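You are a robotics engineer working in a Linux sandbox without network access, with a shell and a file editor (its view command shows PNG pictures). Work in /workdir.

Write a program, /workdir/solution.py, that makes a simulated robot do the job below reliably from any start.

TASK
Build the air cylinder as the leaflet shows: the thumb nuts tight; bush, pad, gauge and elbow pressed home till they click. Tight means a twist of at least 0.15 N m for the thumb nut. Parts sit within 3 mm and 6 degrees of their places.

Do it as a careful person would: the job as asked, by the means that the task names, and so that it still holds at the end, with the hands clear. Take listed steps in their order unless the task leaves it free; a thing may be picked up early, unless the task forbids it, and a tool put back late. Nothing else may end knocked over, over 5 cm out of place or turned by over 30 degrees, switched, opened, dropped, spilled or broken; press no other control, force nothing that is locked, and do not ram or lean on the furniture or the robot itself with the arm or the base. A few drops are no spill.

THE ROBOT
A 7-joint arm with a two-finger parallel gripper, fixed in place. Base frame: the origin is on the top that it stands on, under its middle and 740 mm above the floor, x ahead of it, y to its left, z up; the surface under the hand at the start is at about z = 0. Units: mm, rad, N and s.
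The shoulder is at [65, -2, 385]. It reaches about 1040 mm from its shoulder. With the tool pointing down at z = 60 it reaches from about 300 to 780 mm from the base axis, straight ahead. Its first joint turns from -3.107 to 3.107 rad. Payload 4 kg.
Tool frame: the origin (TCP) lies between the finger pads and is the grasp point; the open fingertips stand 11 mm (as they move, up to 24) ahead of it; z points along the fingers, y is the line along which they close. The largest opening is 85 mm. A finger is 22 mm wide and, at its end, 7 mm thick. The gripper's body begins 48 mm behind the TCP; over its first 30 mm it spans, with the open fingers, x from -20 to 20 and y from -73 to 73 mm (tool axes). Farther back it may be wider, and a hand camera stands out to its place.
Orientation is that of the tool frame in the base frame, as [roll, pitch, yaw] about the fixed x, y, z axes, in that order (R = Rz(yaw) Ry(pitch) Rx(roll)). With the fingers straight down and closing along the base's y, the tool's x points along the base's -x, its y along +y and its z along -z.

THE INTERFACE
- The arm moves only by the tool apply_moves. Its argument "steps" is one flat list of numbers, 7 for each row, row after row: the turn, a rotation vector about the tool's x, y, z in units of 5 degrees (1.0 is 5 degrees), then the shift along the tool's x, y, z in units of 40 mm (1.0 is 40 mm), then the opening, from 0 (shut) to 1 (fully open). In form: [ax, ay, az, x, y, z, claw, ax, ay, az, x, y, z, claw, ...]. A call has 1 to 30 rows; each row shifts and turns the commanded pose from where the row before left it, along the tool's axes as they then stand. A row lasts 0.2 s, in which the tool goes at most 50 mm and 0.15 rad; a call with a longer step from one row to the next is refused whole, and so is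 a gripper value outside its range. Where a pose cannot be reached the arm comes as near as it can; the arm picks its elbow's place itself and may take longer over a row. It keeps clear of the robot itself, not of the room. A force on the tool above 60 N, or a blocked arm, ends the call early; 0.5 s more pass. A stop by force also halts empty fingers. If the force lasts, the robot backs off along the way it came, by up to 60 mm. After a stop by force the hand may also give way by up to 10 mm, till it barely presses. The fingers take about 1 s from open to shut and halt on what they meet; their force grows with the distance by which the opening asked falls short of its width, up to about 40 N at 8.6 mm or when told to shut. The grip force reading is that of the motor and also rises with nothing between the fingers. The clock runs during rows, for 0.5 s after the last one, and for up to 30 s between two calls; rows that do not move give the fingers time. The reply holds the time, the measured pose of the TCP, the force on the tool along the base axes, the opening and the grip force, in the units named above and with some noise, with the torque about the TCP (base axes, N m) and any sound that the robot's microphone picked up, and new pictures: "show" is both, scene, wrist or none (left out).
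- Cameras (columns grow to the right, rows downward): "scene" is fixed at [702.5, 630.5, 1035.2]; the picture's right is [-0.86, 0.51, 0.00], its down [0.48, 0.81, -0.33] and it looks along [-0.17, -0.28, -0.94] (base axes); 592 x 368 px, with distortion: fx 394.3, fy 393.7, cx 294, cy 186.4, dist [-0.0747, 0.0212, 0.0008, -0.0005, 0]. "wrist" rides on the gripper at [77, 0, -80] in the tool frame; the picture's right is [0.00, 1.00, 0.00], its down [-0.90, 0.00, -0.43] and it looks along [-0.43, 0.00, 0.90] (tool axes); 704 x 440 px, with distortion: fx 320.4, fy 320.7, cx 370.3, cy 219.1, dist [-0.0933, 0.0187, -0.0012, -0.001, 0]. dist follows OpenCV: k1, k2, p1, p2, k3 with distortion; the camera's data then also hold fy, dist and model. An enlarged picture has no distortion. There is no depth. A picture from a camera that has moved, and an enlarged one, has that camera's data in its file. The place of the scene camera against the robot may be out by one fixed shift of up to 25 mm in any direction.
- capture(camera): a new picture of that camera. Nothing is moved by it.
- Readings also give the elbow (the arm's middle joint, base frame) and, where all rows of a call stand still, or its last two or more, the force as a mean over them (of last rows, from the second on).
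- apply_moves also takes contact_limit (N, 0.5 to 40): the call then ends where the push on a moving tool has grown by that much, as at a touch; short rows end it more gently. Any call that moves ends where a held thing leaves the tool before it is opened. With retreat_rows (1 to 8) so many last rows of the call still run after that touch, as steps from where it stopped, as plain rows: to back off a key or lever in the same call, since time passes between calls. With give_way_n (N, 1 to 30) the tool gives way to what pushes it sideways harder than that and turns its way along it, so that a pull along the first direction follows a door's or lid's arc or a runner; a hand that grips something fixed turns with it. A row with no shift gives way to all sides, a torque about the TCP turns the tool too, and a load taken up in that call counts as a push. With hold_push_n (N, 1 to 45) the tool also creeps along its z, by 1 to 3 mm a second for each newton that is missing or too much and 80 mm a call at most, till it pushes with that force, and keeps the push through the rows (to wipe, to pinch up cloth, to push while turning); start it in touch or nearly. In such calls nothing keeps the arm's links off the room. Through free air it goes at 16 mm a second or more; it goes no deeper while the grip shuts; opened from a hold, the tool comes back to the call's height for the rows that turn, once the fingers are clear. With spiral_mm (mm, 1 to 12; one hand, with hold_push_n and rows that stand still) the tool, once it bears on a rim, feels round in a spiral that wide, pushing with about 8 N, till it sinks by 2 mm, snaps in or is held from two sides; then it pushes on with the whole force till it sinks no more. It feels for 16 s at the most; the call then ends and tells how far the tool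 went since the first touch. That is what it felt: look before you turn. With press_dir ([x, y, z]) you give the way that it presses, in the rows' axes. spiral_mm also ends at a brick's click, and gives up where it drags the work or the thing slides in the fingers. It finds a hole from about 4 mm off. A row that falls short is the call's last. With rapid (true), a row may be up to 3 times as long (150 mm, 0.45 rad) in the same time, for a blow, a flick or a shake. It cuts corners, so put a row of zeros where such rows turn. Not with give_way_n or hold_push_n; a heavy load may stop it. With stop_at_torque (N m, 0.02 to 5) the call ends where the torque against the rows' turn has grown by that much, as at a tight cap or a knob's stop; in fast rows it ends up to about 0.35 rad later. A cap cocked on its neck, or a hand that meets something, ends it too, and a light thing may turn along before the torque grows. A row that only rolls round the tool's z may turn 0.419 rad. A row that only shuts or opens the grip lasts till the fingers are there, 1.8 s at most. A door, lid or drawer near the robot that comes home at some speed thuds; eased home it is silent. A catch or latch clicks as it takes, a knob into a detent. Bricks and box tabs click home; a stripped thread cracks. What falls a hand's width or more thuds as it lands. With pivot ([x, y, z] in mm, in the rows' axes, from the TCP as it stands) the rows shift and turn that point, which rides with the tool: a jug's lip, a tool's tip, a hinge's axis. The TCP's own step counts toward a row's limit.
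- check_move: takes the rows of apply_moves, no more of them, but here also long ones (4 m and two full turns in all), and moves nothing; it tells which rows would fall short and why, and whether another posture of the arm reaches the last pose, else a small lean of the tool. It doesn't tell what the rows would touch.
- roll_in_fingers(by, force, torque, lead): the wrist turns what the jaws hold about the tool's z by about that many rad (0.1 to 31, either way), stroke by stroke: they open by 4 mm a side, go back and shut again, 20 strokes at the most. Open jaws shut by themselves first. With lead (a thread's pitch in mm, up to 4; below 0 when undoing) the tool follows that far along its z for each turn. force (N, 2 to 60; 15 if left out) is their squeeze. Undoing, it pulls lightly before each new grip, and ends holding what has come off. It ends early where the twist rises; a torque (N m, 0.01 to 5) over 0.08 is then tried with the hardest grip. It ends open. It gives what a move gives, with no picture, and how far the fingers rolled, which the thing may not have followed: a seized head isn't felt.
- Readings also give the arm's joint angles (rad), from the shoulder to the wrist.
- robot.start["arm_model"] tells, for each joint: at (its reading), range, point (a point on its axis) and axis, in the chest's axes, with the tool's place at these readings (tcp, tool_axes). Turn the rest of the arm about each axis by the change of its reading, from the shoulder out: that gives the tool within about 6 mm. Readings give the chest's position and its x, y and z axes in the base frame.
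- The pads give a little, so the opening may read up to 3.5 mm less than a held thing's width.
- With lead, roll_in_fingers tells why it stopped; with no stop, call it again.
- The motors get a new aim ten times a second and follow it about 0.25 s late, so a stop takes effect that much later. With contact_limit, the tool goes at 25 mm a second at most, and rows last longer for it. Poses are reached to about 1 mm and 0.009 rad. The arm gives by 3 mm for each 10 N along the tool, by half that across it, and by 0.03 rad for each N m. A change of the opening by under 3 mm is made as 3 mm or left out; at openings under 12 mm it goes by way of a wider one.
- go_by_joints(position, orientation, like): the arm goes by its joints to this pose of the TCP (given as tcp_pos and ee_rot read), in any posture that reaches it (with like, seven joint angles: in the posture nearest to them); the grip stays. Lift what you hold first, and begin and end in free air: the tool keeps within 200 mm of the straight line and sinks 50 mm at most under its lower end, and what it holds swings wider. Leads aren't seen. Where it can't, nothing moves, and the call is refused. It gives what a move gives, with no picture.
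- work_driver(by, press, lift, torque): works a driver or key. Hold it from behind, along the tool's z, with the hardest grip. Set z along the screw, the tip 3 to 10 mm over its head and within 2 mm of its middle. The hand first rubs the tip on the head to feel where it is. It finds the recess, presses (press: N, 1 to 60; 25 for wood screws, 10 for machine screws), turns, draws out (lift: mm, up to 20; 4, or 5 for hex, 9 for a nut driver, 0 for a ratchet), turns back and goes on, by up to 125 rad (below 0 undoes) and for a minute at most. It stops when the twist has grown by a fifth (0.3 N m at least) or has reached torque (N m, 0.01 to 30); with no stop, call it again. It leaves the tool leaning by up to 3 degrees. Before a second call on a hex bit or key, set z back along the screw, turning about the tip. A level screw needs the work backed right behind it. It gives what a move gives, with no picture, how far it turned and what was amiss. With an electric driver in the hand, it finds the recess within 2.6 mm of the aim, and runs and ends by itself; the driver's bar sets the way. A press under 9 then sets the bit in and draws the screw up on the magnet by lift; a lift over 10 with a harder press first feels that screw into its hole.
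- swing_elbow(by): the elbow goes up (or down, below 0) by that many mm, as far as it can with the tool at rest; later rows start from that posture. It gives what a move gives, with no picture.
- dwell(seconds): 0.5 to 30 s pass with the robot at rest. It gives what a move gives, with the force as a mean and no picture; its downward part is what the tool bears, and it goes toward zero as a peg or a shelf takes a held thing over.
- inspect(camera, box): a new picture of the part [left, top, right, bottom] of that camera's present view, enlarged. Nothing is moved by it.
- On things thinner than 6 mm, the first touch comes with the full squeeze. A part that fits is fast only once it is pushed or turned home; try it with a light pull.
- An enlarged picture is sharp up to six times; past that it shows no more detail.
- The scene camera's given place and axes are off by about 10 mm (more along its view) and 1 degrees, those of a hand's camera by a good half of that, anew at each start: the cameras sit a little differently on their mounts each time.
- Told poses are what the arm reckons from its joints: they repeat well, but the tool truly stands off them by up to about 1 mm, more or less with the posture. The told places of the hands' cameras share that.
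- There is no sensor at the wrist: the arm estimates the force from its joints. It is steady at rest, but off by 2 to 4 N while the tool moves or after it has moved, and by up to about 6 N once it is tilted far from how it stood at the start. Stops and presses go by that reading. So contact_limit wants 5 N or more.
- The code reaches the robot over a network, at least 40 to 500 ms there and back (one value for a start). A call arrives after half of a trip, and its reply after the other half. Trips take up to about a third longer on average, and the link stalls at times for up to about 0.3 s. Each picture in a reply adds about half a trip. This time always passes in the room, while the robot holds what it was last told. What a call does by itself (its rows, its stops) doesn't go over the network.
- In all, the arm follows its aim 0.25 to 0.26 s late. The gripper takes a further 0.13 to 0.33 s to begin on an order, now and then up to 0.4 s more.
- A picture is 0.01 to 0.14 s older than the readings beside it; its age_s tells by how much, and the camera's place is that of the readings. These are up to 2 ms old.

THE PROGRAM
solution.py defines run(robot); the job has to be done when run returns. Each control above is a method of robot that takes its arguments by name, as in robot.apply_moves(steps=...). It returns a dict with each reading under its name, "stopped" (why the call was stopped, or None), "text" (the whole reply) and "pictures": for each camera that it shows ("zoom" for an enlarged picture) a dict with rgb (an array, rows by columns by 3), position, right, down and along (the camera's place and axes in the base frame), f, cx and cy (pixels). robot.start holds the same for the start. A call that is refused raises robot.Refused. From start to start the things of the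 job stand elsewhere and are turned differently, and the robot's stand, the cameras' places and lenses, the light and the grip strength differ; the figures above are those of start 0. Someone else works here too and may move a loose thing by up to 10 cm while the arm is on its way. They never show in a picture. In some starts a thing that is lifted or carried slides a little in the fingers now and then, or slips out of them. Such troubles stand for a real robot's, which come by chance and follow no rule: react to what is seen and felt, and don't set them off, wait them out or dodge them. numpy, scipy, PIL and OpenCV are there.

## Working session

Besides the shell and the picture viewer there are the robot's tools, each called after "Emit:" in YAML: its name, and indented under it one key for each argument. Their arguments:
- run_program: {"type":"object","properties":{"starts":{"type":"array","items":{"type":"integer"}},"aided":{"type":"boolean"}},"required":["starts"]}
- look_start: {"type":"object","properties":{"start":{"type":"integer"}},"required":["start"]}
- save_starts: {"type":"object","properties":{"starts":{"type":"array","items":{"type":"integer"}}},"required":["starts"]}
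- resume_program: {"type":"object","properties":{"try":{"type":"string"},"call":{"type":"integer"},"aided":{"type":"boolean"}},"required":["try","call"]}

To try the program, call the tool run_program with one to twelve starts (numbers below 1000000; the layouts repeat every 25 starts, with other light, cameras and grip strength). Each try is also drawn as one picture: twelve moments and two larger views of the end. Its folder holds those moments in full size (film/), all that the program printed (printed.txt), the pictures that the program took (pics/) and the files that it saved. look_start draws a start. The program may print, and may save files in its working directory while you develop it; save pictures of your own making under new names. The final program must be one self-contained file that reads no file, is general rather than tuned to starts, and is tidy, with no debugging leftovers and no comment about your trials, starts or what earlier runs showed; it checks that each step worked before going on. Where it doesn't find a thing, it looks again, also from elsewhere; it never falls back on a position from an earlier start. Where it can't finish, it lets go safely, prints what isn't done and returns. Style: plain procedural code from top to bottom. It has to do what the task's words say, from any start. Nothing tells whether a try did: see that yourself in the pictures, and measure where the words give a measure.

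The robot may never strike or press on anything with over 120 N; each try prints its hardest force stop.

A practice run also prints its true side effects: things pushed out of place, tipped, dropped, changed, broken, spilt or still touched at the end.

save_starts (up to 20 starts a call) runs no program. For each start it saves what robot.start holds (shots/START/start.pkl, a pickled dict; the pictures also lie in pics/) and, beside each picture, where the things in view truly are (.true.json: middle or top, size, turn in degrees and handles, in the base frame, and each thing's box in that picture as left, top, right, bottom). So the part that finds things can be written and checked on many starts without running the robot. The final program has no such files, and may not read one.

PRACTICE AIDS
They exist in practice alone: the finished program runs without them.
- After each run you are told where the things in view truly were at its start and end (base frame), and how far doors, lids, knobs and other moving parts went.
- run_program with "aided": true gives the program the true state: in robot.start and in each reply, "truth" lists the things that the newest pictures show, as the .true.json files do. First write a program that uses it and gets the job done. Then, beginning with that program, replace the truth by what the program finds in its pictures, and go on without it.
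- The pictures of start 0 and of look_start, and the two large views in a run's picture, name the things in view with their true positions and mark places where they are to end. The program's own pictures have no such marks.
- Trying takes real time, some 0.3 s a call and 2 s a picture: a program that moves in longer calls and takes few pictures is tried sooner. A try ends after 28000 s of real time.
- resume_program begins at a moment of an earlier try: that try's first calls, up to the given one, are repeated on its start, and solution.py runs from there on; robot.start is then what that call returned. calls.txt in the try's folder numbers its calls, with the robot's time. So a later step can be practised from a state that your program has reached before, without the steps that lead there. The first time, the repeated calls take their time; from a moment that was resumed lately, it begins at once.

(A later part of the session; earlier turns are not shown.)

Emit:
run_program:
  starts: [277,279,284,285,288,289,290,291,292,295,296,297]

```text
start 277: the program ran to its end; ended at 2104 s after 1029 calls; force stops 0; side effects: none; picture: runs/040_start277/film.png
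truly, at the start (base frame, mm): clear barrel middle [503.0, 32.0, 35.0], turned -96.0 degrees; piston middle [635.0, 248.0, 66.0], turned -49.0 degrees; stop tube middle [536.0, 270.0, 10.0], turned 8.0 degrees; bumper ring middle [464.0, 100.0, 5.0], turned -31.0 degrees; return spring middle [859.0, 243.0, 31.0], turned 125.0 degrees; front cap middle [210.0, -8.0, 18.0], turned -5.0 degrees; thumb nut middle [475.0, 209.0, 19.0], turned -41.0 degrees; thumb nut middle [372.0, 153.0, 20.0], turned -51.0 degrees; thumb nut middle [575.0, 318.0, 11.0], turned 101.0 degrees; thumb nut middle [604.0, 73.0, 11.0], turned -9.0 degrees; guide bush middle [867.0, 57.0, 13.0], turned 131.0 degrees; rod pad middle [235.0, 356.0, 10.0], turned -79.0 degrees; small gauge middle [465.0, 286.0, 17.0], turned 143.0 degrees; port elbow middle [308.0, 300.0, 9.0], turned 45.0 degrees; air cylinder leaflet middle [547.0, -131.0, 133.0], turned 179.0 degrees
truly, at the end (base frame, mm): front cap middle [530.0, 172.0, 111.0], turned 0.0 degrees; thumb nut middle [561.0, 204.0, 126.0], turned 139.0 degrees; thumb nut middle [561.0, 142.0, 126.0], turned -111.0 degrees; thumb nut middle [499.0, 204.0, 126.0], turned 39.0 degrees; thumb nut middle [499.0, 142.0, 126.0], turned -47.0 degrees; guide bush middle [529.0, 172.0, 125.0], turned 132.0 degrees; rod pad middle [530.0, 173.0, 168.0], turned -124.0 degrees; small gauge middle [606.0, 173.0, 37.0], turned 101.0 degrees; port elbow middle [454.0, 178.0, 39.0], turned 179.0 degrees; nut board middle [295.0, 132.0, 11.0], turned -162.0 degrees; air cylinder leaflet middle [547.0, -131.0, 133.0], turned 179.0 degrees; piston board middle [778.0, 244.0, 14.0], turned -177.0 degrees
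Trying again: the elbow slipped out of the fingers.
Trying again: the elbow slipped out of the fingers.
The air cylinder is built.

start 279: the program ran to its end; ended at 2552 s after 1270 calls; force stops 0; side effects: none; picture: runs/040_start279/film.png
truly, at the start (base frame, mm): clear barrel middle [407.0, 53.0, 35.0], turned -34.0 degrees; piston middle [256.0, 206.0, 75.0], turned 138.0 degrees; stop tube middle [218.0, 455.0, 10.0], turned -1.0 degrees; bumper ring middle [150.0, 448.0, 5.0], turned -165.0 degrees; return spring middle [439.0, 432.0, 22.0], turned -142.0 degrees; front cap middle [601.0, 12.0, 17.0], turned 80.0 degrees; thumb nut middle [481.0, 192.0, 11.0], turned 140.0 degrees; thumb nut middle [677.0, 280.0, 20.0], turned 70.0 degrees; thumb nut middle [517.0, 385.0, 11.0], turned -130.0 degrees; thumb nut middle [557.0, 106.0, 11.0], turned 106.0 degrees; guide bush middle [351.0, 322.0, 21.0], turned -37.0 degrees; rod pad middle [572.0, 433.0, 10.0], turned -156.0 degrees; small gauge middle [744.0, 343.0, 17.0], turned -63.0 degrees; port elbow middle [704.0, 213.0, 18.0], turned 68.0 degrees; nut board middle [642.0, 287.0, 11.0], turned 0.0 degrees; piston board middle [198.0, 287.0, 14.0], turned 0.0 degrees
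truly, at the end (base frame, mm): clear barrel middle [420.0, 276.0, 65.0], turned 41.0 degrees; piston middle [421.0, 276.0, 102.0], turned 139.0 degrees; return spring middle [421.0, 275.0, 72.0], turned -31.0 degrees; front cap middle [420.0, 276.0, 111.0], turned 89.0 degrees; thumb nut middle [389.0, 246.0, 126.0], turned 161.0 degrees; thumb nut middle [389.0, 308.0, 126.0], turned 52.0 degrees; thumb nut middle [451.0, 308.0, 126.0], turned -167.0 degrees; thumb nut middle [451.0, 246.0, 126.0], turned 44.0 degrees; guide bush middle [420.0, 276.0, 125.0], turned -157.0 degrees; rod pad middle [421.0, 276.0, 168.0], turned -35.0 degrees; small gauge middle [344.0, 277.0, 37.0], turned -92.0 degrees; port elbow middle [496.0, 271.0, 39.0], turned 0.0 degrees; nut board middle [642.0, 287.0, 11.0], turned 0.0 degrees; air cylinder leaflet middle [409.0, 589.0, 133.0], turned -1.0 degrees; piston board middle [198.0, 287.0, 14.0], turned 0.0 degrees
Not done: tightening the thumb nuts.

start 284: the program ran to its end; ended at 2118 s after 897 calls; force stops 0; side effects: none; picture: runs/040_start284/film.png
truly, at the start (base frame, mm): clear barrel middle [606.0, -7.0, 35.0], turned 53.0 degrees; piston middle [474.0, 74.0, 66.0], turned -21.0 degrees; stop tube middle [300.0, 20.0, 19.0], turned -98.0 degrees; bumper ring middle [510.0, -287.0, 5.0], turned 177.0 degrees; return spring middle [439.0, -194.0, 22.0], turned -1.0 degrees; front cap middle [911.0, -233.0, 18.0], turned -12.0 degrees; thumb nut middle [716.0, -511.0, 11.0], turned -30.0 degrees; thumb nut middle [465.0, -245.0, 11.0], turned -159.0 degrees; thumb nut middle [607.0, -93.0, 11.0], turned -16.0 degrees; thumb nut middle [649.0, -220.0, 19.0], turned 117.0 degrees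; guide bush middle [330.0, 66.0, 22.0], turned -21.0 degrees; rod pad middle [673.0, -288.0, 19.0], turned -138.0 degrees; small gauge middle [688.0, -172.0, 17.0], turned -163.0 degrees; port elbow middle [573.0, -444.0, 19.0], turned -143.0 degrees; solenoid coil middle [332.0, 204.0, 22.0], turned -45.0 degrees; solenoid coil middle [289.0, 160.0, 22.0], turned -45.0 degrees
truly, at the end (base frame, mm): clear barrel middle [564.0, -171.0, 65.0], turned 113.0 degrees; piston middle [564.0, -171.0, 102.0], turned -53.0 degrees; front cap middle [564.0, -172.0, 111.0], turned 45.0 degrees; thumb nut middle [564.0, -128.0, 126.0], turned 139.0 degrees; thumb nut middle [564.0, -216.0, 126.0], turned 144.0 degrees; thumb nut middle [520.0, -172.0, 126.0], turned -137.0 degrees; thumb nut middle [607.0, -172.0, 126.0], turned 72.0 degrees; guide bush middle [564.0, -172.0, 125.0], turned -82.0 degrees; rod pad middle [564.0, -171.0, 168.0], turned -123.0 degrees; small gauge middle [510.0, -118.0, 37.0], turned 32.0 degrees; port elbow middle [614.0, -229.0, 39.0], turned -43.0 degrees; nut board middle [745.0, -303.0, 11.0], turned -45.0 degrees; air cylinder leaflet middle [787.0, 45.0, 133.0], turned -46.0 degrees; piston board middle [332.0, -55.0, 14.0], turned -33.0 degrees
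The air cylinder is built.

start 285: the program ran to its end; ended at 2299 s after 943 calls; force stops 0; side effects: none; picture: runs/040_start285/film.png
truly, at the start (base frame, mm): clear barrel middle [39.0, 400.0, 40.0], turned -125.0 degrees; piston middle [285.0, 400.0, 66.0], turned 137.0 degrees; stop tube middle [213.0, 58.0, 10.0], turned -109.0 degrees; bumper ring middle [160.0, 224.0, 14.0], turned 155.0 degrees; return spring middle [297.0, 171.0, 22.0], turned -135.0 degrees; front cap middle [453.0, 133.0, 17.0], turned 93.0 degrees; thumb nut middle [357.0, 400.0, 11.0], turned 66.0 degrees; thumb nut middle [547.0, 477.0, 11.0], turned 53.0 degrees; thumb nut middle [357.0, 353.0, 11.0], turned 21.0 degrees; thumb nut middle [342.0, 193.0, 11.0], turned 87.0 degrees; guide bush middle [157.0, 384.0, 22.0], turned 128.0 degrees; rod pad middle [607.0, 217.0, 19.0], turned -91.0 degrees; small gauge middle [429.0, 402.0, 17.0], turned -150.0 degrees; port elbow middle [302.0, 242.0, 17.0], turned 82.0 degrees; solenoid coil middle [-59.0, 379.0, 22.0], turned 0.0 degrees; air cylinder leaflet middle [296.0, 577.0, 133.0], turned 5.0 degrees
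truly, at the end (base frame, mm): clear barrel middle [371.0, 277.0, 65.0], turned 100.0 degrees; piston middle [371.0, 277.0, 102.0], turned 169.0 degrees; front cap middle [371.0, 277.0, 111.0], turned 90.0 degrees; thumb nut middle [401.0, 308.0, 126.0], turned 29.0 degrees; thumb nut middle [401.0, 246.0, 126.0], turned 50.0 degrees; thumb nut middle [339.0, 246.0, 126.0], turned -73.0 degrees; thumb nut middle [339.0, 308.0, 126.0], turned 10.0 degrees; guide bush middle [371.0, 277.0, 125.0], turned -16.0 degrees; rod pad middle [371.0, 277.0, 168.0], turned -58.0 degrees; small gauge middle [294.0, 277.0, 37.0], turned -30.0 degrees; port elbow middle [446.0, 271.0, 39.0], turned 0.0 degrees; nut board middle [606.0, 282.0, 11.0], turned -6.0 degrees; air cylinder leaflet middle [296.0, 577.0, 133.0], turned 5.0 degrees; piston board middle [141.0, 293.0, 14.0], turned -1.0 degrees
The air cylinder is built.

start 288: the program ran to its end; ended at 1975 s after 984 calls; force stops 0; side effects: none; picture: runs/040_start288/film.png
truly, at the start (base frame, mm): clear barrel middle [65.0, -256.0, 35.0], turned 12.0 degrees; piston middle [465.0, -154.0, 66.0], turned -105.0 degrees; stop tube middle [376.0, -407.0, 10.0], turned -166.0 degrees; bumper ring middle [424.0, -375.0, 5.0], turned -2.0 degrees; return spring middle [156.0, -470.0, 22.0], turned 35.0 degrees; front cap middle [339.0, -605.0, 26.0], turned -32.0 degrees; thumb nut middle [179.0, -555.0, 11.0], turned -67.0 degrees; thumb nut middle [269.0, -826.0, 11.0], turned -170.0 degrees; thumb nut middle [382.0, -473.0, 11.0], turned -82.0 degrees; thumb nut middle [126.0, -719.0, 11.0], turned -166.0 degrees; guide bush middle [167.0, -411.0, 13.0], turned -87.0 degrees;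 rod pad middle [147.0, -819.0, 10.0], turned 77.0 degrees; small gauge middle [401.0, -744.0, 26.0], turned 38.0 degrees; port elbow middle [242.0, -409.0, 17.0], turned -115.0 degrees; piston board middle [287.0, -248.0, 14.0], turned -90.0 degrees; nut board middle [287.0, -692.0, 11.0], turned -90.0 degrees
truly, at the end (base frame, mm): clear barrel middle [277.0, -470.0, 65.0], turned 13.0 degrees; piston middle [278.0, -471.0, 102.0], turned -151.0 degrees; front cap middle [277.0, -470.0, 111.0], turned 0.0 degrees; thumb nut middle [308.0, -501.0, 126.0], turned -81.0 degrees; thumb nut middle [308.0, -439.0, 126.0], turned -120.0 degrees; thumb nut middle [246.0, -439.0, 126.0], turned -138.0 degrees; thumb nut middle [246.0, -501.0, 126.0], turned 135.0 degrees; guide bush middle [277.0, -471.0, 125.0], turned -102.0 degrees; rod pad middle [278.0, -471.0, 168.0], turned 137.0 degrees; small gauge middle [277.0, -394.0, 37.0], turned 8.0 degrees; port elbow middle [272.0, -546.0, 39.0], turned -90.0 degrees; nut board middle [287.0, -692.0, 11.0], turned -90.0 degrees; air cylinder leaflet middle [576.0, -449.0, 133.0], turned -92.0 degrees; piston board middle [287.0, -248.0, 14.0], turned -90.0 degrees
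Trying again: the nut did not run down.
The air cylinder is built.

start 289: the program ran to its end; ended at 2104 s after 933 calls; force stops 0; side effects: none; picture: runs/040_start289/film.png
truly, at the start (base frame, mm): clear barrel middle [387.0, -59.0, 44.0], turned -127.0 degrees; piston middle [457.0, 173.0, 14.0], turned 19.0 degrees; stop tube middle [573.0, 21.0, 10.0], turned 76.0 degrees; bumper ring middle [518.0, -69.0, 10.0], turned -170.0 degrees; return spring middle [370.0, -233.0, 22.0], turned 138.0 degrees; front cap middle [747.0, -254.0, 26.0], turned 64.0 degrees; thumb nut middle [579.0, -322.0, 11.0], turned -16.0 degrees; thumb nut middle [691.0, -146.0, 11.0], turned 42.0 degrees; thumb nut middle [612.0, -28.0, 11.0], turned -80.0 degrees; thumb nut middle [621.0, -96.0, 11.0], turned 118.0 degrees; guide bush middle [490.0, -214.0, 13.0], turned 3.0 degrees; rod pad middle [418.0, -320.0, 10.0], turned 156.0 degrees; small gauge middle [848.0, -314.0, 17.0], turned 146.0 degrees; port elbow middle [654.0, -67.0, 9.0], turned -88.0 degrees
truly, at the end (base frame, mm): clear barrel middle [563.0, -171.0, 65.0], turned -157.0 degrees; piston middle [564.0, -171.0, 102.0], turned -100.0 degrees; front cap middle [564.0, -171.0, 111.0], turned 45.0 degrees; thumb nut middle [607.0, -172.0, 126.0], turned -47.0 degrees; thumb nut middle [520.0, -172.0, 126.0], turned 16.0 degrees; thumb nut middle [564.0, -216.0, 126.0], turned -122.0 degrees; thumb nut middle [564.0, -128.0, 126.0], turned 10.0 degrees; guide bush middle [564.0, -171.0, 125.0], turned 63.0 degrees; rod pad middle [564.0, -171.0, 168.0], turned -174.0 degrees; small gauge middle [510.0, -118.0, 37.0], turned 56.0 degrees; port elbow middle [614.0,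 -229.0, 39.0], turned -44.0 degrees; nut board middle [714.0, -378.0, 11.0], turned -51.0 degrees; air cylinder leaflet middle [798.0, 44.0, 133.0], turned -45.0 degrees; piston board middle [347.0, -32.0, 14.0], turned -35.0 degrees
The air cylinder is built.

start 290: the program ran to its end; ended at 1826 s after 909 calls; force stops 0; side effects: none; picture: runs/040_start290/film.png
truly, at the start (base frame, mm): clear barrel middle [820.0, -40.0, 35.0], turned 69.0 degrees; piston middle [573.0, 42.0, 66.0], turned 19.0 degrees; stop tube middle [639.0, 0.0, 10.0], turned -2.0 degrees; bumper ring middle [462.0, 290.0, 5.0], turned -56.0 degrees; return spring middle [698.0, 104.0, 31.0], turned 156.0 degrees; front cap middle [446.0, 64.0, 17.0], turned -180.0 degrees; thumb nut middle [399.0, 272.0, 11.0], turned -179.0 degrees; thumb nut middle [604.0, 334.0, 11.0], turned 171.0 degrees; thumb nut middle [620.0, 264.0, 11.0], turned 86.0 degrees; thumb nut middle [424.0, 182.0, 11.0], turned 36.0 degrees; guide bush middle [690.0, 335.0, 13.0], turned 65.0 degrees; rod pad middle [388.0, 405.0, 10.0], turned -125.0 degrees; small gauge middle [526.0, 110.0, 17.0], turned -15.0 degrees; port elbow middle [215.0, -1.0, 17.0], turned 69.0 degrees; nut board middle [305.0, 101.0, 11.0], turned 180.0 degrees
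truly, at the end (base frame, mm): front cap middle [531.0, 173.0, 111.0], turned 180.0 degrees; thumb nut middle [499.0, 204.0, 126.0], turned 85.0 degrees; thumb nut middle [561.0, 142.0, 126.0], turned 107.0 degrees; thumb nut middle [499.0, 142.0, 126.0], turned 15.0 degrees; thumb nut middle [561.0, 204.0, 126.0], turned -148.0 degrees; guide bush middle [531.0, 173.0, 125.0], turned 65.0 degrees; rod pad middle [531.0, 173.0, 168.0], turned -154.0 degrees; small gauge middle [606.0, 173.0, 37.0], turned 90.0 degrees; port elbow middle [454.0, 178.0, 39.0], turned -179.0 degrees; nut board middle [305.0, 101.0, 11.0], turned 180.0 degrees; air cylinder leaflet middle [530.0, -133.0, 133.0], turned 180.0 degrees; piston board middle [785.0, 164.0, 14.0], turned 180.0 degrees
Trying again: the piston slipped out of the fingers.
Trying again: the elbow slipped out of the fingers.
The air cylinder is built.

start 291: the program ran to its end; ended at 1825 s after 898 calls; force stops 0; side effects: none; picture: runs/040_start291/film.png
truly, at the start (base frame, mm): clear barrel middle [83.0, 281.0, 40.0], turned 92.0 degrees; piston middle [313.0, 51.0, 66.0], turned 42.0 degrees; stop tube middle [242.0, 448.0, 10.0], turned -129.0 degrees; bumper ring middle [324.0, 421.0, 5.0], turned -31.0 degrees; return spring middle [391.0, 136.0, 22.0], turned 130.0 degrees; front cap middle [400.0, 409.0, 17.0], turned 90.0 degrees; thumb nut middle [489.0, 443.0, 11.0], turned -125.0 degrees; thumb nut middle [592.0, 229.0, 20.0], turned -11.0 degrees; thumb nut middle [533.0, 178.0, 11.0], turned -47.0 degrees; thumb nut middle [656.0, 455.0, 11.0], turned -65.0 degrees; guide bush middle [479.0, 308.0, 21.0], turned 5.0 degrees; rod pad middle [769.0, 215.0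, 10.0], turned 174.0 degrees; small gauge middle [762.0, 403.0, 17.0], turned -143.0 degrees; port elbow middle [599.0, 286.0, 18.0], turned -19.0 degrees; solenoid coil middle [-9.0, 379.0, 22.0], turned 0.0 degrees; piston board middle [198.0, 287.0, 14.0], turned 0.0 degrees
truly, at the end (base frame, mm): clear barrel middle [421.0, 277.0, 65.0], turned 137.0 degrees; piston middle [421.0, 277.0, 102.0], turned 79.0 degrees; front cap middle [421.0, 277.0, 111.0], turned 90.0 degrees; thumb nut middle [451.0, 246.0, 126.0], turned -101.0 degrees; thumb nut middle [451.0, 308.0, 126.0], turned -33.0 degrees; thumb nut middle [389.0, 246.0, 126.0], turned -57.0 degrees; thumb nut middle [389.0, 308.0, 126.0], turned -111.0 degrees; guide bush middle [421.0, 277.0, 125.0], turned -54.0 degrees; rod pad middle [421.0, 277.0, 168.0], turned -156.0 degrees; small gauge middle [344.0, 277.0, 37.0], turned 158.0 degrees; port elbow middle [496.0, 271.0, 39.0], turned 0.0 degrees; nut board middle [642.0, 287.0, 11.0], turned 0.0 degrees; air cylinder leaflet middle [441.0, 597.0, 133.0], turned 0.0 degrees; piston board middle [198.0, 287.0, 14.0], turned 0.0 degrees
The air cylinder is built.

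start 292: the program ran to its end; ended at 1839 s after 900 calls; force stops 0; side effects: none; picture: runs/040_start292/film.png
truly, at the start (base frame, mm): clear barrel middle [306.0, 210.0, 41.0], turned -50.0 degrees; piston middle [136.0, 476.0, 66.0], turned -47.0 degrees; stop tube middle [513.0, 151.0, 10.0], turned 68.0 degrees; bumper ring middle [474.0, 244.0, 13.0], turned -29.0 degrees; return spring middle [84.0, 379.0, 22.0], turned 163.0 degrees; front cap middle [524.0, 357.0, 18.0], turned -5.0 degrees; thumb nut middle [495.0, 434.0, 11.0], turned -11.0 degrees; thumb nut middle [425.0, 367.0, 11.0], turned 112.0 degrees; thumb nut middle [385.0, 225.0, 19.0], turned 62.0 degrees; thumb nut middle [689.0, 430.0, 11.0], turned -111.0 degrees; guide bush middle [277.0, 354.0, 22.0], turned -15.0 degrees; rod pad middle [441.0, 162.0, 10.0], turned 164.0 degrees; small gauge middle [683.0, 375.0, 26.0], turned -64.0 degrees; port elbow middle [748.0, 391.0, 9.0], turned 9.0 degrees; piston board middle [198.0, 287.0, 14.0], turned 0.0 degrees; air cylinder leaflet middle [416.0, 585.0, 133.0], turned 1.0 degrees
truly, at the end (base frame, mm): clear barrel middle [420.0, 277.0, 65.0], turned -49.0 degrees; piston middle [420.0, 277.0, 102.0], turned -76.0 degrees; front cap middle [420.0, 277.0, 111.0], turned 0.0 degrees; thumb nut middle [451.0, 246.0, 126.0], turned -35.0 degrees; thumb nut middle [451.0, 308.0, 126.0], turned 50.0 degrees; thumb nut middle [389.0, 246.0, 126.0], turned 153.0 degrees; thumb nut middle [389.0, 308.0, 126.0], turned -168.0 degrees; guide bush middle [420.0, 277.0, 125.0], turned -15.0 degrees; rod pad middle [420.0, 277.0, 168.0], turned 178.0 degrees; small gauge middle [344.0, 277.0, 37.0], turned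 -33.0 degrees; port elbow middle [496.0, 271.0, 39.0], turned 2.0 degrees; nut board middle [671.0, 258.0, 11.0], turned -11.0 degrees; air cylinder leaflet middle [416.0, 585.0, 133.0], turned 1.0 degrees; piston board middle [198.0, 287.0, 14.0], turned 0.0 degrees
The air cylinder is built.

start 295: the program ran to its end; ended at 2857 s after 1217 calls; force stops 0; side effects: none; picture: runs/040_start295/film.png
truly, at the start (base frame, mm): clear barrel middle [243.0, 279.0, 44.0], turned 52.0 degrees; piston middle [414.0, 430.0, 66.0], turned -118.0 degrees; stop tube middle [385.0, 101.0, 19.0], turned -96.0 degrees; bumper ring middle [605.0, 374.0, 5.0], turned 122.0 degrees; return spring middle [201.0, 388.0, 22.0], turned -123.0 degrees; front cap middle [749.0, 288.0, 27.0], turned 64.0 degrees; thumb nut middle [610.0, 163.0, 11.0], turned -17.0 degrees; thumb nut middle [557.0, 161.0, 11.0], turned -77.0 degrees; thumb nut middle [499.0, 165.0, 11.0], turned -133.0 degrees; thumb nut middle [807.0, 459.0, 11.0], turned -16.0 degrees; guide bush middle [222.0, 458.0, 13.0], turned -101.0 degrees; rod pad middle [508.0, 415.0, 10.0], turned -44.0 degrees; small gauge middle [616.0, 439.0, 17.0], turned 83.0 degrees; port elbow middle [659.0, 111.0, 9.0], turned 60.0 degrees; piston board middle [317.0, 203.0, 14.0], turned 19.0 degrees
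truly, at the end (base frame, mm): clear barrel middle [521.0, 277.0, 65.0], turned -10.0 degrees; piston middle [521.0, 277.0, 102.0], turned 1.0 degrees; front cap middle [521.0, 277.0, 111.0], turned 90.0 degrees; thumb nut middle [551.0, 246.0, 126.0], turned -75.0 degrees; thumb nut middle [551.0, 308.0, 126.0], turned -93.0 degrees; thumb nut middle [489.0, 246.0, 126.0], turned -86.0 degrees; thumb nut middle [489.0, 308.0, 126.0], turned 58.0 degrees; guide bush middle [521.0, 277.0, 125.0], turned -175.0 degrees; rod pad middle [521.0, 277.0, 168.0], turned 41.0 degrees; small gauge middle [444.0, 277.0, 37.0], turned -52.0 degrees; port elbow middle [596.0, 271.0, 39.0], turned 2.0 degrees; nut board middle [742.0, 287.0, 11.0], turned 0.0 degrees; air cylinder leaflet middle [551.0, 590.0, 133.0], turned 1.0 degrees; piston board middle [317.0, 203.0, 14.0], turned 19.0 degrees
Trying again: the nut did not run down.
The air cylinder is built.

start 296: the program ran to its end; ended at 3065 s after 1358 calls; force stops 0; side effects: none; picture: runs/040_start296/film.png
truly, at the start (base frame, mm): clear barrel middle [316.0, -204.0, 35.0], turned 104.0 degrees; piston middle [591.0, 3.0, 17.0], turned 150.0 degrees; stop tube middle [581.0, -234.0, 18.0], turned -36.0 degrees; bumper ring middle [352.0, -57.0, 14.0], turned 40.0 degrees; return spring middle [615.0, -17.0, 22.0], turned 81.0 degrees; front cap middle [442.0, -260.0, 17.0], turned -3.0 degrees; thumb nut middle [684.0, -87.0, 11.0], turned 76.0 degrees; thumb nut middle [667.0, -38.0, 11.0], turned 17.0 degrees; thumb nut middle [577.0, -412.0, 11.0], turned -1.0 degrees; thumb nut middle [941.0, -178.0, 11.0], turned -98.0 degrees; guide bush middle [373.0, 145.0, 13.0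], turned 37.0 degrees; rod pad middle [760.0, -333.0, 19.0], turned -40.0 degrees; small gauge middle [718.0, -174.0, 17.0], turned 36.0 degrees; port elbow middle [625.0, -454.0, 18.0], turned 99.0 degrees
truly, at the end (base frame, mm): clear barrel middle [564.0, -172.0, 65.0], turned 100.0 degrees; piston middle [564.0, -172.0, 102.0], turned 113.0 degrees; return spring middle [564.0, -172.0, 72.0], turned -157.0 degrees; front cap middle [564.0, -172.0, 111.0], turned 45.0 degrees; thumb nut middle [520.0, -172.0, 126.0], turned 152.0 degrees; thumb nut middle [607.0, -172.0, 126.0], turned 93.0 degrees; thumb nut middle [564.0, -216.0, 126.0], turned -175.0 degrees; thumb nut middle [564.0, -128.0, 126.0], turned 162.0 degrees; guide bush middle [564.0, -172.0, 125.0], turned -37.0 degrees; rod pad middle [564.0, -172.0, 168.0], turned -9.0 degrees; port elbow middle [614.0, -229.0, 39.0], turned -45.0 degrees; nut board middle [728.0, -322.0, 11.0], turned -45.0 degrees; air cylinder leaflet middle [789.0, 31.0, 133.0], turned -45.0 degrees; piston board middle [414.0, -8.0, 14.0], turned -45.0 degrees
Trying again: the nut slipped out of the fingers.
Trying again: the nut slipped out of the fingers.
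The air cylinder is built.

start 297: the program ran to its end; ended at 2270 s after 1084 calls; force stops 0; side effects: none; picture: runs/040_start297/film.png
truly, at the start (base frame, mm): clear barrel middle [665.0, 152.0, 40.0], turned -109.0 degrees; piston middle [794.0, 73.0, 66.0], turned -111.0 degrees; stop tube middle [847.0, 210.0, 19.0], turned 166.0 degrees; bumper ring middle [580.0, 462.0, 5.0], turned 22.0 degrees; return spring middle [464.0, 145.0, 22.0], turned 169.0 degrees; front cap middle [369.0, 223.0, 26.0], turned 179.0 degrees; thumb nut middle [446.0, 472.0, 11.0], turned -142.0 degrees; thumb nut middle [516.0, 392.0, 11.0], turned -131.0 degrees; thumb nut middle [279.0, 94.0, 11.0], turned 178.0 degrees; thumb nut middle [441.0, 318.0, 19.0], turned -89.0 degrees; guide bush middle [577.0, 391.0, 13.0], turned -138.0 degrees; rod pad middle [286.0, 400.0, 19.0], turned -89.0 degrees; small gauge middle [165.0, 286.0, 17.0], turned -166.0 degrees; port elbow middle [165.0, 189.0, 19.0], turned 147.0 degrees; nut board middle [317.0, 278.0, 11.0], turned 179.0 degrees
truly, at the end (base frame, mm): front cap middle [531.0, 272.0, 111.0], turned -180.0 degrees; thumb nut middle [499.0, 304.0, 126.0], turned 139.0 degrees; thumb nut middle [499.0, 242.0, 126.0], turned 139.0 degrees; thumb nut middle [561.0, 242.0, 126.0], turned 73.0 degrees; thumb nut middle [561.0, 304.0, 126.0], turned 150.0 degrees; guide bush middle [531.0, 273.0, 125.0], turned -168.0 degrees; rod pad middle [531.0, 273.0, 168.0], turned -119.0 degrees; small gauge middle [606.0, 273.0, 37.0], turned 44.0 degrees; port elbow middle [454.0, 278.0, 39.0], turned 179.0 degrees; nut board middle [317.0, 278.0, 11.0], turned 179.0 degrees; air cylinder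 leaflet middle [528.0, -26.0, 133.0], turned 176.0 degrees; piston board middle [770.0, 276.0, 14.0], turned 178.0 degrees
The air cylinder is built.
```

```bash
cd /workdir; grep -n "check \|lowered\|spiral" runs/040_start279/log.txt | cut -c1-150 | head -30; grep -n "turned\|resisted" runs/040_start279/log.txt | cut -c1-100 | awk '{printf "%s | ", $0; if (NR%4==0) print ""}' | sed 's/  */ /g' | head -50
```

```text
48:[75 202s] lowered to 29.57 of 30 off [0.1 0.2] F [-1.5 -0.6  2.2]
49:[82 211s] check barrel 2 1.22 [ 0.2 -0.7  0. ] [-0.3 -0.1 -0.6]
58:[103 247s] lowered to 35.19 of 36 off [-0.3 -0.5] F [ 0.5  1.  -1.1]
59:[110 258s] check piston 2 1.01 [ 0.  -1.4  0.7] [-0.3 -0.1  1.5]
67:[131 303s] lowered to 94.94 of 96 off [1. 0.] F [-1.4  0.1  0.6]
68:[138 312s] check tube 2 0.72 [ 0.7 -1.6  0.3] [-0.6 -0.2 -4.2]
76:[156 345s] lowered to 99.14 of 100 off [-0.2  0.5] F [-0.2 -0.7  0.9]
77:[163 355s] check ring 2 1.00 [ 0.4 -1.6  0.6] [-1.4  0.8 -1.6]
85:[182 395s] lowered to 69.72 of 69 off [ 1.5 -0.4] F [ 0.2 -0.5  1.7]
86:[189 405s] check spring 2 0.88 [-0.4  0.2 -0.2] [ 1.7  1.9 -5.3]
95:[209 447s] lowered to 93.57 of 94 off [0.5 0.5] F [-1.5 -0.1 -2.2]
96:[216 456s] check cap 2 1.60 [ 0.1 -0.6 -0.2] [ 0.2 -0.3 -0.4]
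104:[236 488s] lowered to 121.72 of 116 off [0.4 1.1] F [-1.4  0.   0.7]
116:[261 588s] check nut 2 1.58 [ 0.3 -0.4  0.8] [-0.2  0.1 -1.4]
124:[279 618s] lowered to 122.53 of 116 off [0.6 1.2] F [-0.9  1.   1.4]
136:[306 724s] check nut 2 1.73 [-0.6  0.4  0.7] [-0.3  0.   1.2]
144:[324 752s] lowered to 121.90 of 116 off [0.8 1.1] F [-3.4  2.5  0.3]
156:[350 859s] check nut 2 1.62 [-0.2  0.3  0.9] [-0.5  0.4  1.3]
164:[366 891s] lowered to 120.84 of 116 off [-0.   1.1] F [ 1.  -0.4 -0.6]
176:[391 995s] check nut 2 1.62 [-0.3 -0.1  1.1] [ 0.3 -0.1 -1. ]
346:[987 1968s] lowered to 126.23 of 112 off [-0.   0.4] F [-0.6  0.5  0.1]
349:[995 1980s] lowered to 112.81 of 112 off [0.7 0.4] F [ 0.2 -0.1  2.1]
352:[1010 2003s] check bush 2 1.16 [ 0.6 -0.6  0.9] [-0.5 -0.7  1.4]
360:[1033 2057s] lowered to 159.19 of 158 off [0.7 0.2] F [-1.9 -1.   5.8]
363:[1048 2081s] check pad 2 1.55 [ 0.7 -0.7  0.5] [-0.3  0.1  4. ]
371:[1069 2119s] lowered to 20.85 of 20 off [0.3 0.8] F [-0.1  0.2  5.2]
374:[1085 2153s] check gauge 2 1.70 [ 0.5 -0.5  0.4] [ 0.1 -0.6 -0.6]
423:[1183 2393s] lowered to 27.89 of 20 off [ 0.3 -0.2] F [-1.4  1.5  1.1]
440:[1231 2483s] lowered to 22.85 of 20 off [0.3 0.2] F [-2.6  0.   6.4]
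448:[1253 2520s] lowered to 27.80 of 20 off [ 0.5 -0.1] F [-1.1 -1.2  2. ]
177:[400 1011s] turned 2.80 False 0.21 21.60 34.80 | 182:[408 1024s] resisted 4 | 183:[421 1043s] turned 2.80 False 0.15 21.60 35.30 | 188:[429 1056s] resisted 4 | 
189:[442 1076s] turned 2.80 False 0.27 22.00 34.50 | 193:[450 1090s] resisted 3 | 194:[465 1112s] turned 2.80 False 0.17 22.00 34.50 | 198:[473 1126s] resisted 3 | 
199:[487 1148s] turned 2.80 False 0.23 21.20 34.50 | 203:[495 1162s] resisted 3 | 204:[510 1185s] turned 2.80 False 0.15 21.20 34.60 | 209:[518 1198s] resisted 4 | 
211:[530 1216s] turned 2.80 True -0.14 21.60 35.00 | 216:[538 1229s] resisted 4 | 218:[551 1249s] turned 2.80 True -0.11 21.60 35.00 | 222:[559 1264s] resisted 3 | 
223:[574 1287s] turned 2.80 False 0.06 21.20 34.90 | 226:[582 1302s] resisted 2 | 227:[588 1317s] turned 2.80 False 0.22 21.20 34.60 | 232:[596 1330s] resisted 4 | 
234:[607 1345s] turned 2.80 True -0.12 21.60 34.90 | 239:[615 1358s] resisted 4 | 240:[629 1382s] turned 2.80 False 0.22 21.60 35.00 | 245:[637 1395s] resisted 4 | 
247:[651 1415s] turned 2.80 True -0.05 21.60 34.80 | 251:[659 1430s] resisted 3 | 252:[672 1452s] turned 2.80 False 0.01 21.20 34.90 | 257:[680 1465s] resisted 4 | 
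258:[694 1487s] turned 2.80 False 0.02 21.20 34.40 | 263:[702 1499s] resisted 4 | 265:[713 1514s] turned 2.80 True -0.03 21.20 34.60 | 267:[721 1530s] resisted 1 | 
268:[727 1541s] turned 2.80 False 0.16 21.20 34.80 | 272:[735 1555s] resisted 3 | 273:[750 1580s] turned 2.80 False 0.31 21.60 35.70 | 277:[758 1594s] resisted 3 | 
279:[773 1613s] turned 2.80 True -0.11 21.60 34.40 | 284:[781 1626s] resisted 4 | 285:[795 1653s] turned 2.80 False 0.15 21.20 34.90 | 290:[803 1666s] resisted 4 | 
292:[816 1683s] turned 2.80 True 0.08 21.60 35.00 | 295:[824 1700s] resisted 2 | 297:[830 1710s] turned 2.80 True -0.04 21.60 34.70 | 301:[838 1724s] resisted 3 | 
303:[850 1742s] turned 2.80 True -0.07 21.20 34.60 | 308:[858 1755s] resisted 4 | 309:[872 1779s] turned 2.80 False 0.17 21.20 34.50 | 314:[880 1791s] resisted 4 | 
315:[894 1813s] turned 2.80 False 0.15 21.60 34.70 | 320:[902 1826s] resisted 4 | 322:[918 1848s] turned 2.80 True -0.03 21.60 34.90 | 325:[926 1863s] resisted 2 | 
326:[932 1875s] turned 2.80 False 0.01 21.60 34.50 | 331:[940 1888s] resisted 4 | 333:[955 1911s] turned 2.80 True 0.02 21.60 35.10 | 338:[963 1923s] resisted 4 | 
```

```bash
cd /workdir && for r in 288 295; do grep -n -B9 -A14 "did not run down" runs/040_start$r/log.txt | cut -c1-200; echo ------; done
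```

```text
173-[401 930s] locate nut 40.50 [1.85, 1.85, 1.33, 0.55]
174-[401 930s]   at 1.89 [ 268.7 -825.5    0. ] tilt 0.63 low -0.00 moved [-0.3  1.7  0.3]
175-[401 930s] plan seat 3.29 22.20 [30, 30] -135.19
176-[403 935s] pick nut agree 0.88 merit 0.50 shift [ 0.4 -0.5  0.3] open 36.20
177-[406 940s] gripped 22.10 of 22.20 off [-0.  -0.2 -0.2] 31.50
178-[412 954s] load nut 0.73 0.74 shift [-4.1  0.3  3.3] turn [-0.  -3.3 -0.1] w 22.10
179-[415 957s] lined [-0.1 -0.   0.2] F [-1.7  3.4 -1.3]
180-[416 959s] lowered to 121.20 of 116 off [-0.4 -1.1] F [-1.   3.8 -1.2]
181-[427 980s] stroke 3.37 [ 307.7 -440.3  156. ] 18.80 [ 0.   1.8 -1.4] [-0.5  0.9  0.9  1.7 -0.8  1.  -0.9]
182:[430 983s] TROUBLE the nut did not run down
183-[435 992s] locate nut 40.50 [0.58, 0.5, 0.27, 0.15]
184-[439 997s] locate nut 170 [1.11, 0.97, 0.96, 0.9]
185-[439 997s]   at 1.46 [ 410.8 -297.6   15.4] tilt 105.42 low -0.26 moved [112.5 139.4  12.6]
186-[443 1008s] locate nut 40.50 [1.61, 1.6, 1.17, 1.17]
187-[443 1008s]   at 1.62 [ 411.3 -297.7   15.4] tilt 104.30 low 0.18 moved [ 0.6 -0.2  0.2]
188-[443 1008s] plan bench 2.90 22.20 [15, 15] -83.87
189-[446 1018s] pick nut agree 0.76 merit 0.69 shift [-0.1  0.5  0.1] open 36.20
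190-[449 1023s] gripped 21.60 of 22.20 off [-0.3  1.   0.1] 31.90
191-[454 1037s] load nut 0.88 0.88 shift [-0.4 -0.1 -0.5] turn [ 0.  -1.6  0.1] w 21.60
192-[464 1051s] locate nut 40.50 [1.53, 1.53, 1.19, 1.08]
193-[464 1051s]   at 1.55 [  76.3 -633.8   11.1] tilt 88.89 low 0.21 moved [0.7 1.5 0.3]
194-[464 1051s] plan bench 3.23 22.20 [29, 60] -16.77
195-[466 1056s] pick nut agree 0.85 merit 0.75 shift [-0.4  0.3  0.1] open 36.20
196-[469 1061s] gripped 21.10 of 22.20 off [-0.1  0.2 -0.4] 32.10
------
164-[374 1030s] locate nut 40.50 [1.95, 1.95, 1.45]
165-[374 1030s]   at 1.98 [806.8 458.5   0. ] tilt 0.24 low -0.00 moved [ 0.  -0.2 -0.3]
166-[374 1030s] plan seat 3.49 22.20 [30, 30] 147.23
167-[376 1034s] pick nut agree 0.68 merit 0.81 shift [ 0.3  0.4 -0.3] open 36.20
168-[379 1042s] gripped 21.20 of 22.20 off [ 0.1 -0.7  0.8] 31.40
169-[386 1056s] load nut 0.73 0.83 shift [-4.3 -0.3  3.1] turn [ 0.1 -4.7  0.1] w 21.20
170-[389 1062s] lined [-0.3  0.8  0.9] F [ 4.2 -1.9 -1. ]
171-[390 1064s] lowered to 121.17 of 116 off [-0.2 -0.7] F [ 3.9 -1.9 -1. ]
172-[401 1089s] stroke 3.37 [489.9 306.3 155.5] 19.60 [ 1.3 -0.9  1. ] [ 1.1  0.9  0.9  1.6 -0.8  1.  -1.1]
173:[404 1094s] TROUBLE the nut did not run down
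174-[408 1102s] locate nut 40.50 [-0.24]
175-[412 1109s] locate nut 170 [1.18, 1.17, 1.11, 1.08]
176-[412 1109s]   at 1.41 [653.1 370.3  17.2] tilt 111.67 low -0.17 moved [154.1  66.9  13.3]
177-[417 1126s] locate nut 40.50 [1.59, 1.08, 1.05, 1.05]
178-[417 1126s]   at 1.59 [652.8 370.   18. ] tilt 111.41 low 0.66 moved [-0.3 -0.2  0.8]
179-[417 1126s] plan bench 2.01 22.20 [16, 15] -19.70
180-[420 1139s] pick nut agree 0.81 merit 0.64 shift [ 0.1 -0.6  0. ] open 36.20
181-[423 1145s] gripped 21.60 of 22.20 off [-0.7 -0.8 -0.9] 32.10
182-[427 1153s] load nut 0.84 0.85 shift [-1.1  0.1  0.8] turn [-0.  -1.8 -0.1] w 21.60
183-[438 1172s] locate nut 40.50 [1.62, 1.55, 1.23, 1.03]
184-[438 1172s]   at 1.62 [587.4  55.4  10.8] tilt 89.68 low -0.24 moved [-1.1  0.6 -0.6]
185-[438 1172s] plan bench 3.26 22.20 [30, 60] 162.19
186-[440 1179s] pick nut agree 0.86 merit 0.76 shift [-0.5 -0.   0.3] open 36.20
187-[443 1186s] gripped 22.00 of 22.20 off [-0.4  0.1 -0.2] 32.00
------
```

```bash
cd /workdir && ls && wc -l src/*.py
```

```text
build.py
data
dev
pics
runs
shots
solution.py
src
start0
   211 src/p0_geo.py
    85 src/p1_things.py
   334 src/p2_arm.py
   270 src/p3_see.py
   298 src/p4_find.py
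   296 src/p5_plan.py
   377 src/p6_hand.py
   200 src/p9_run.py
  2071 total
```

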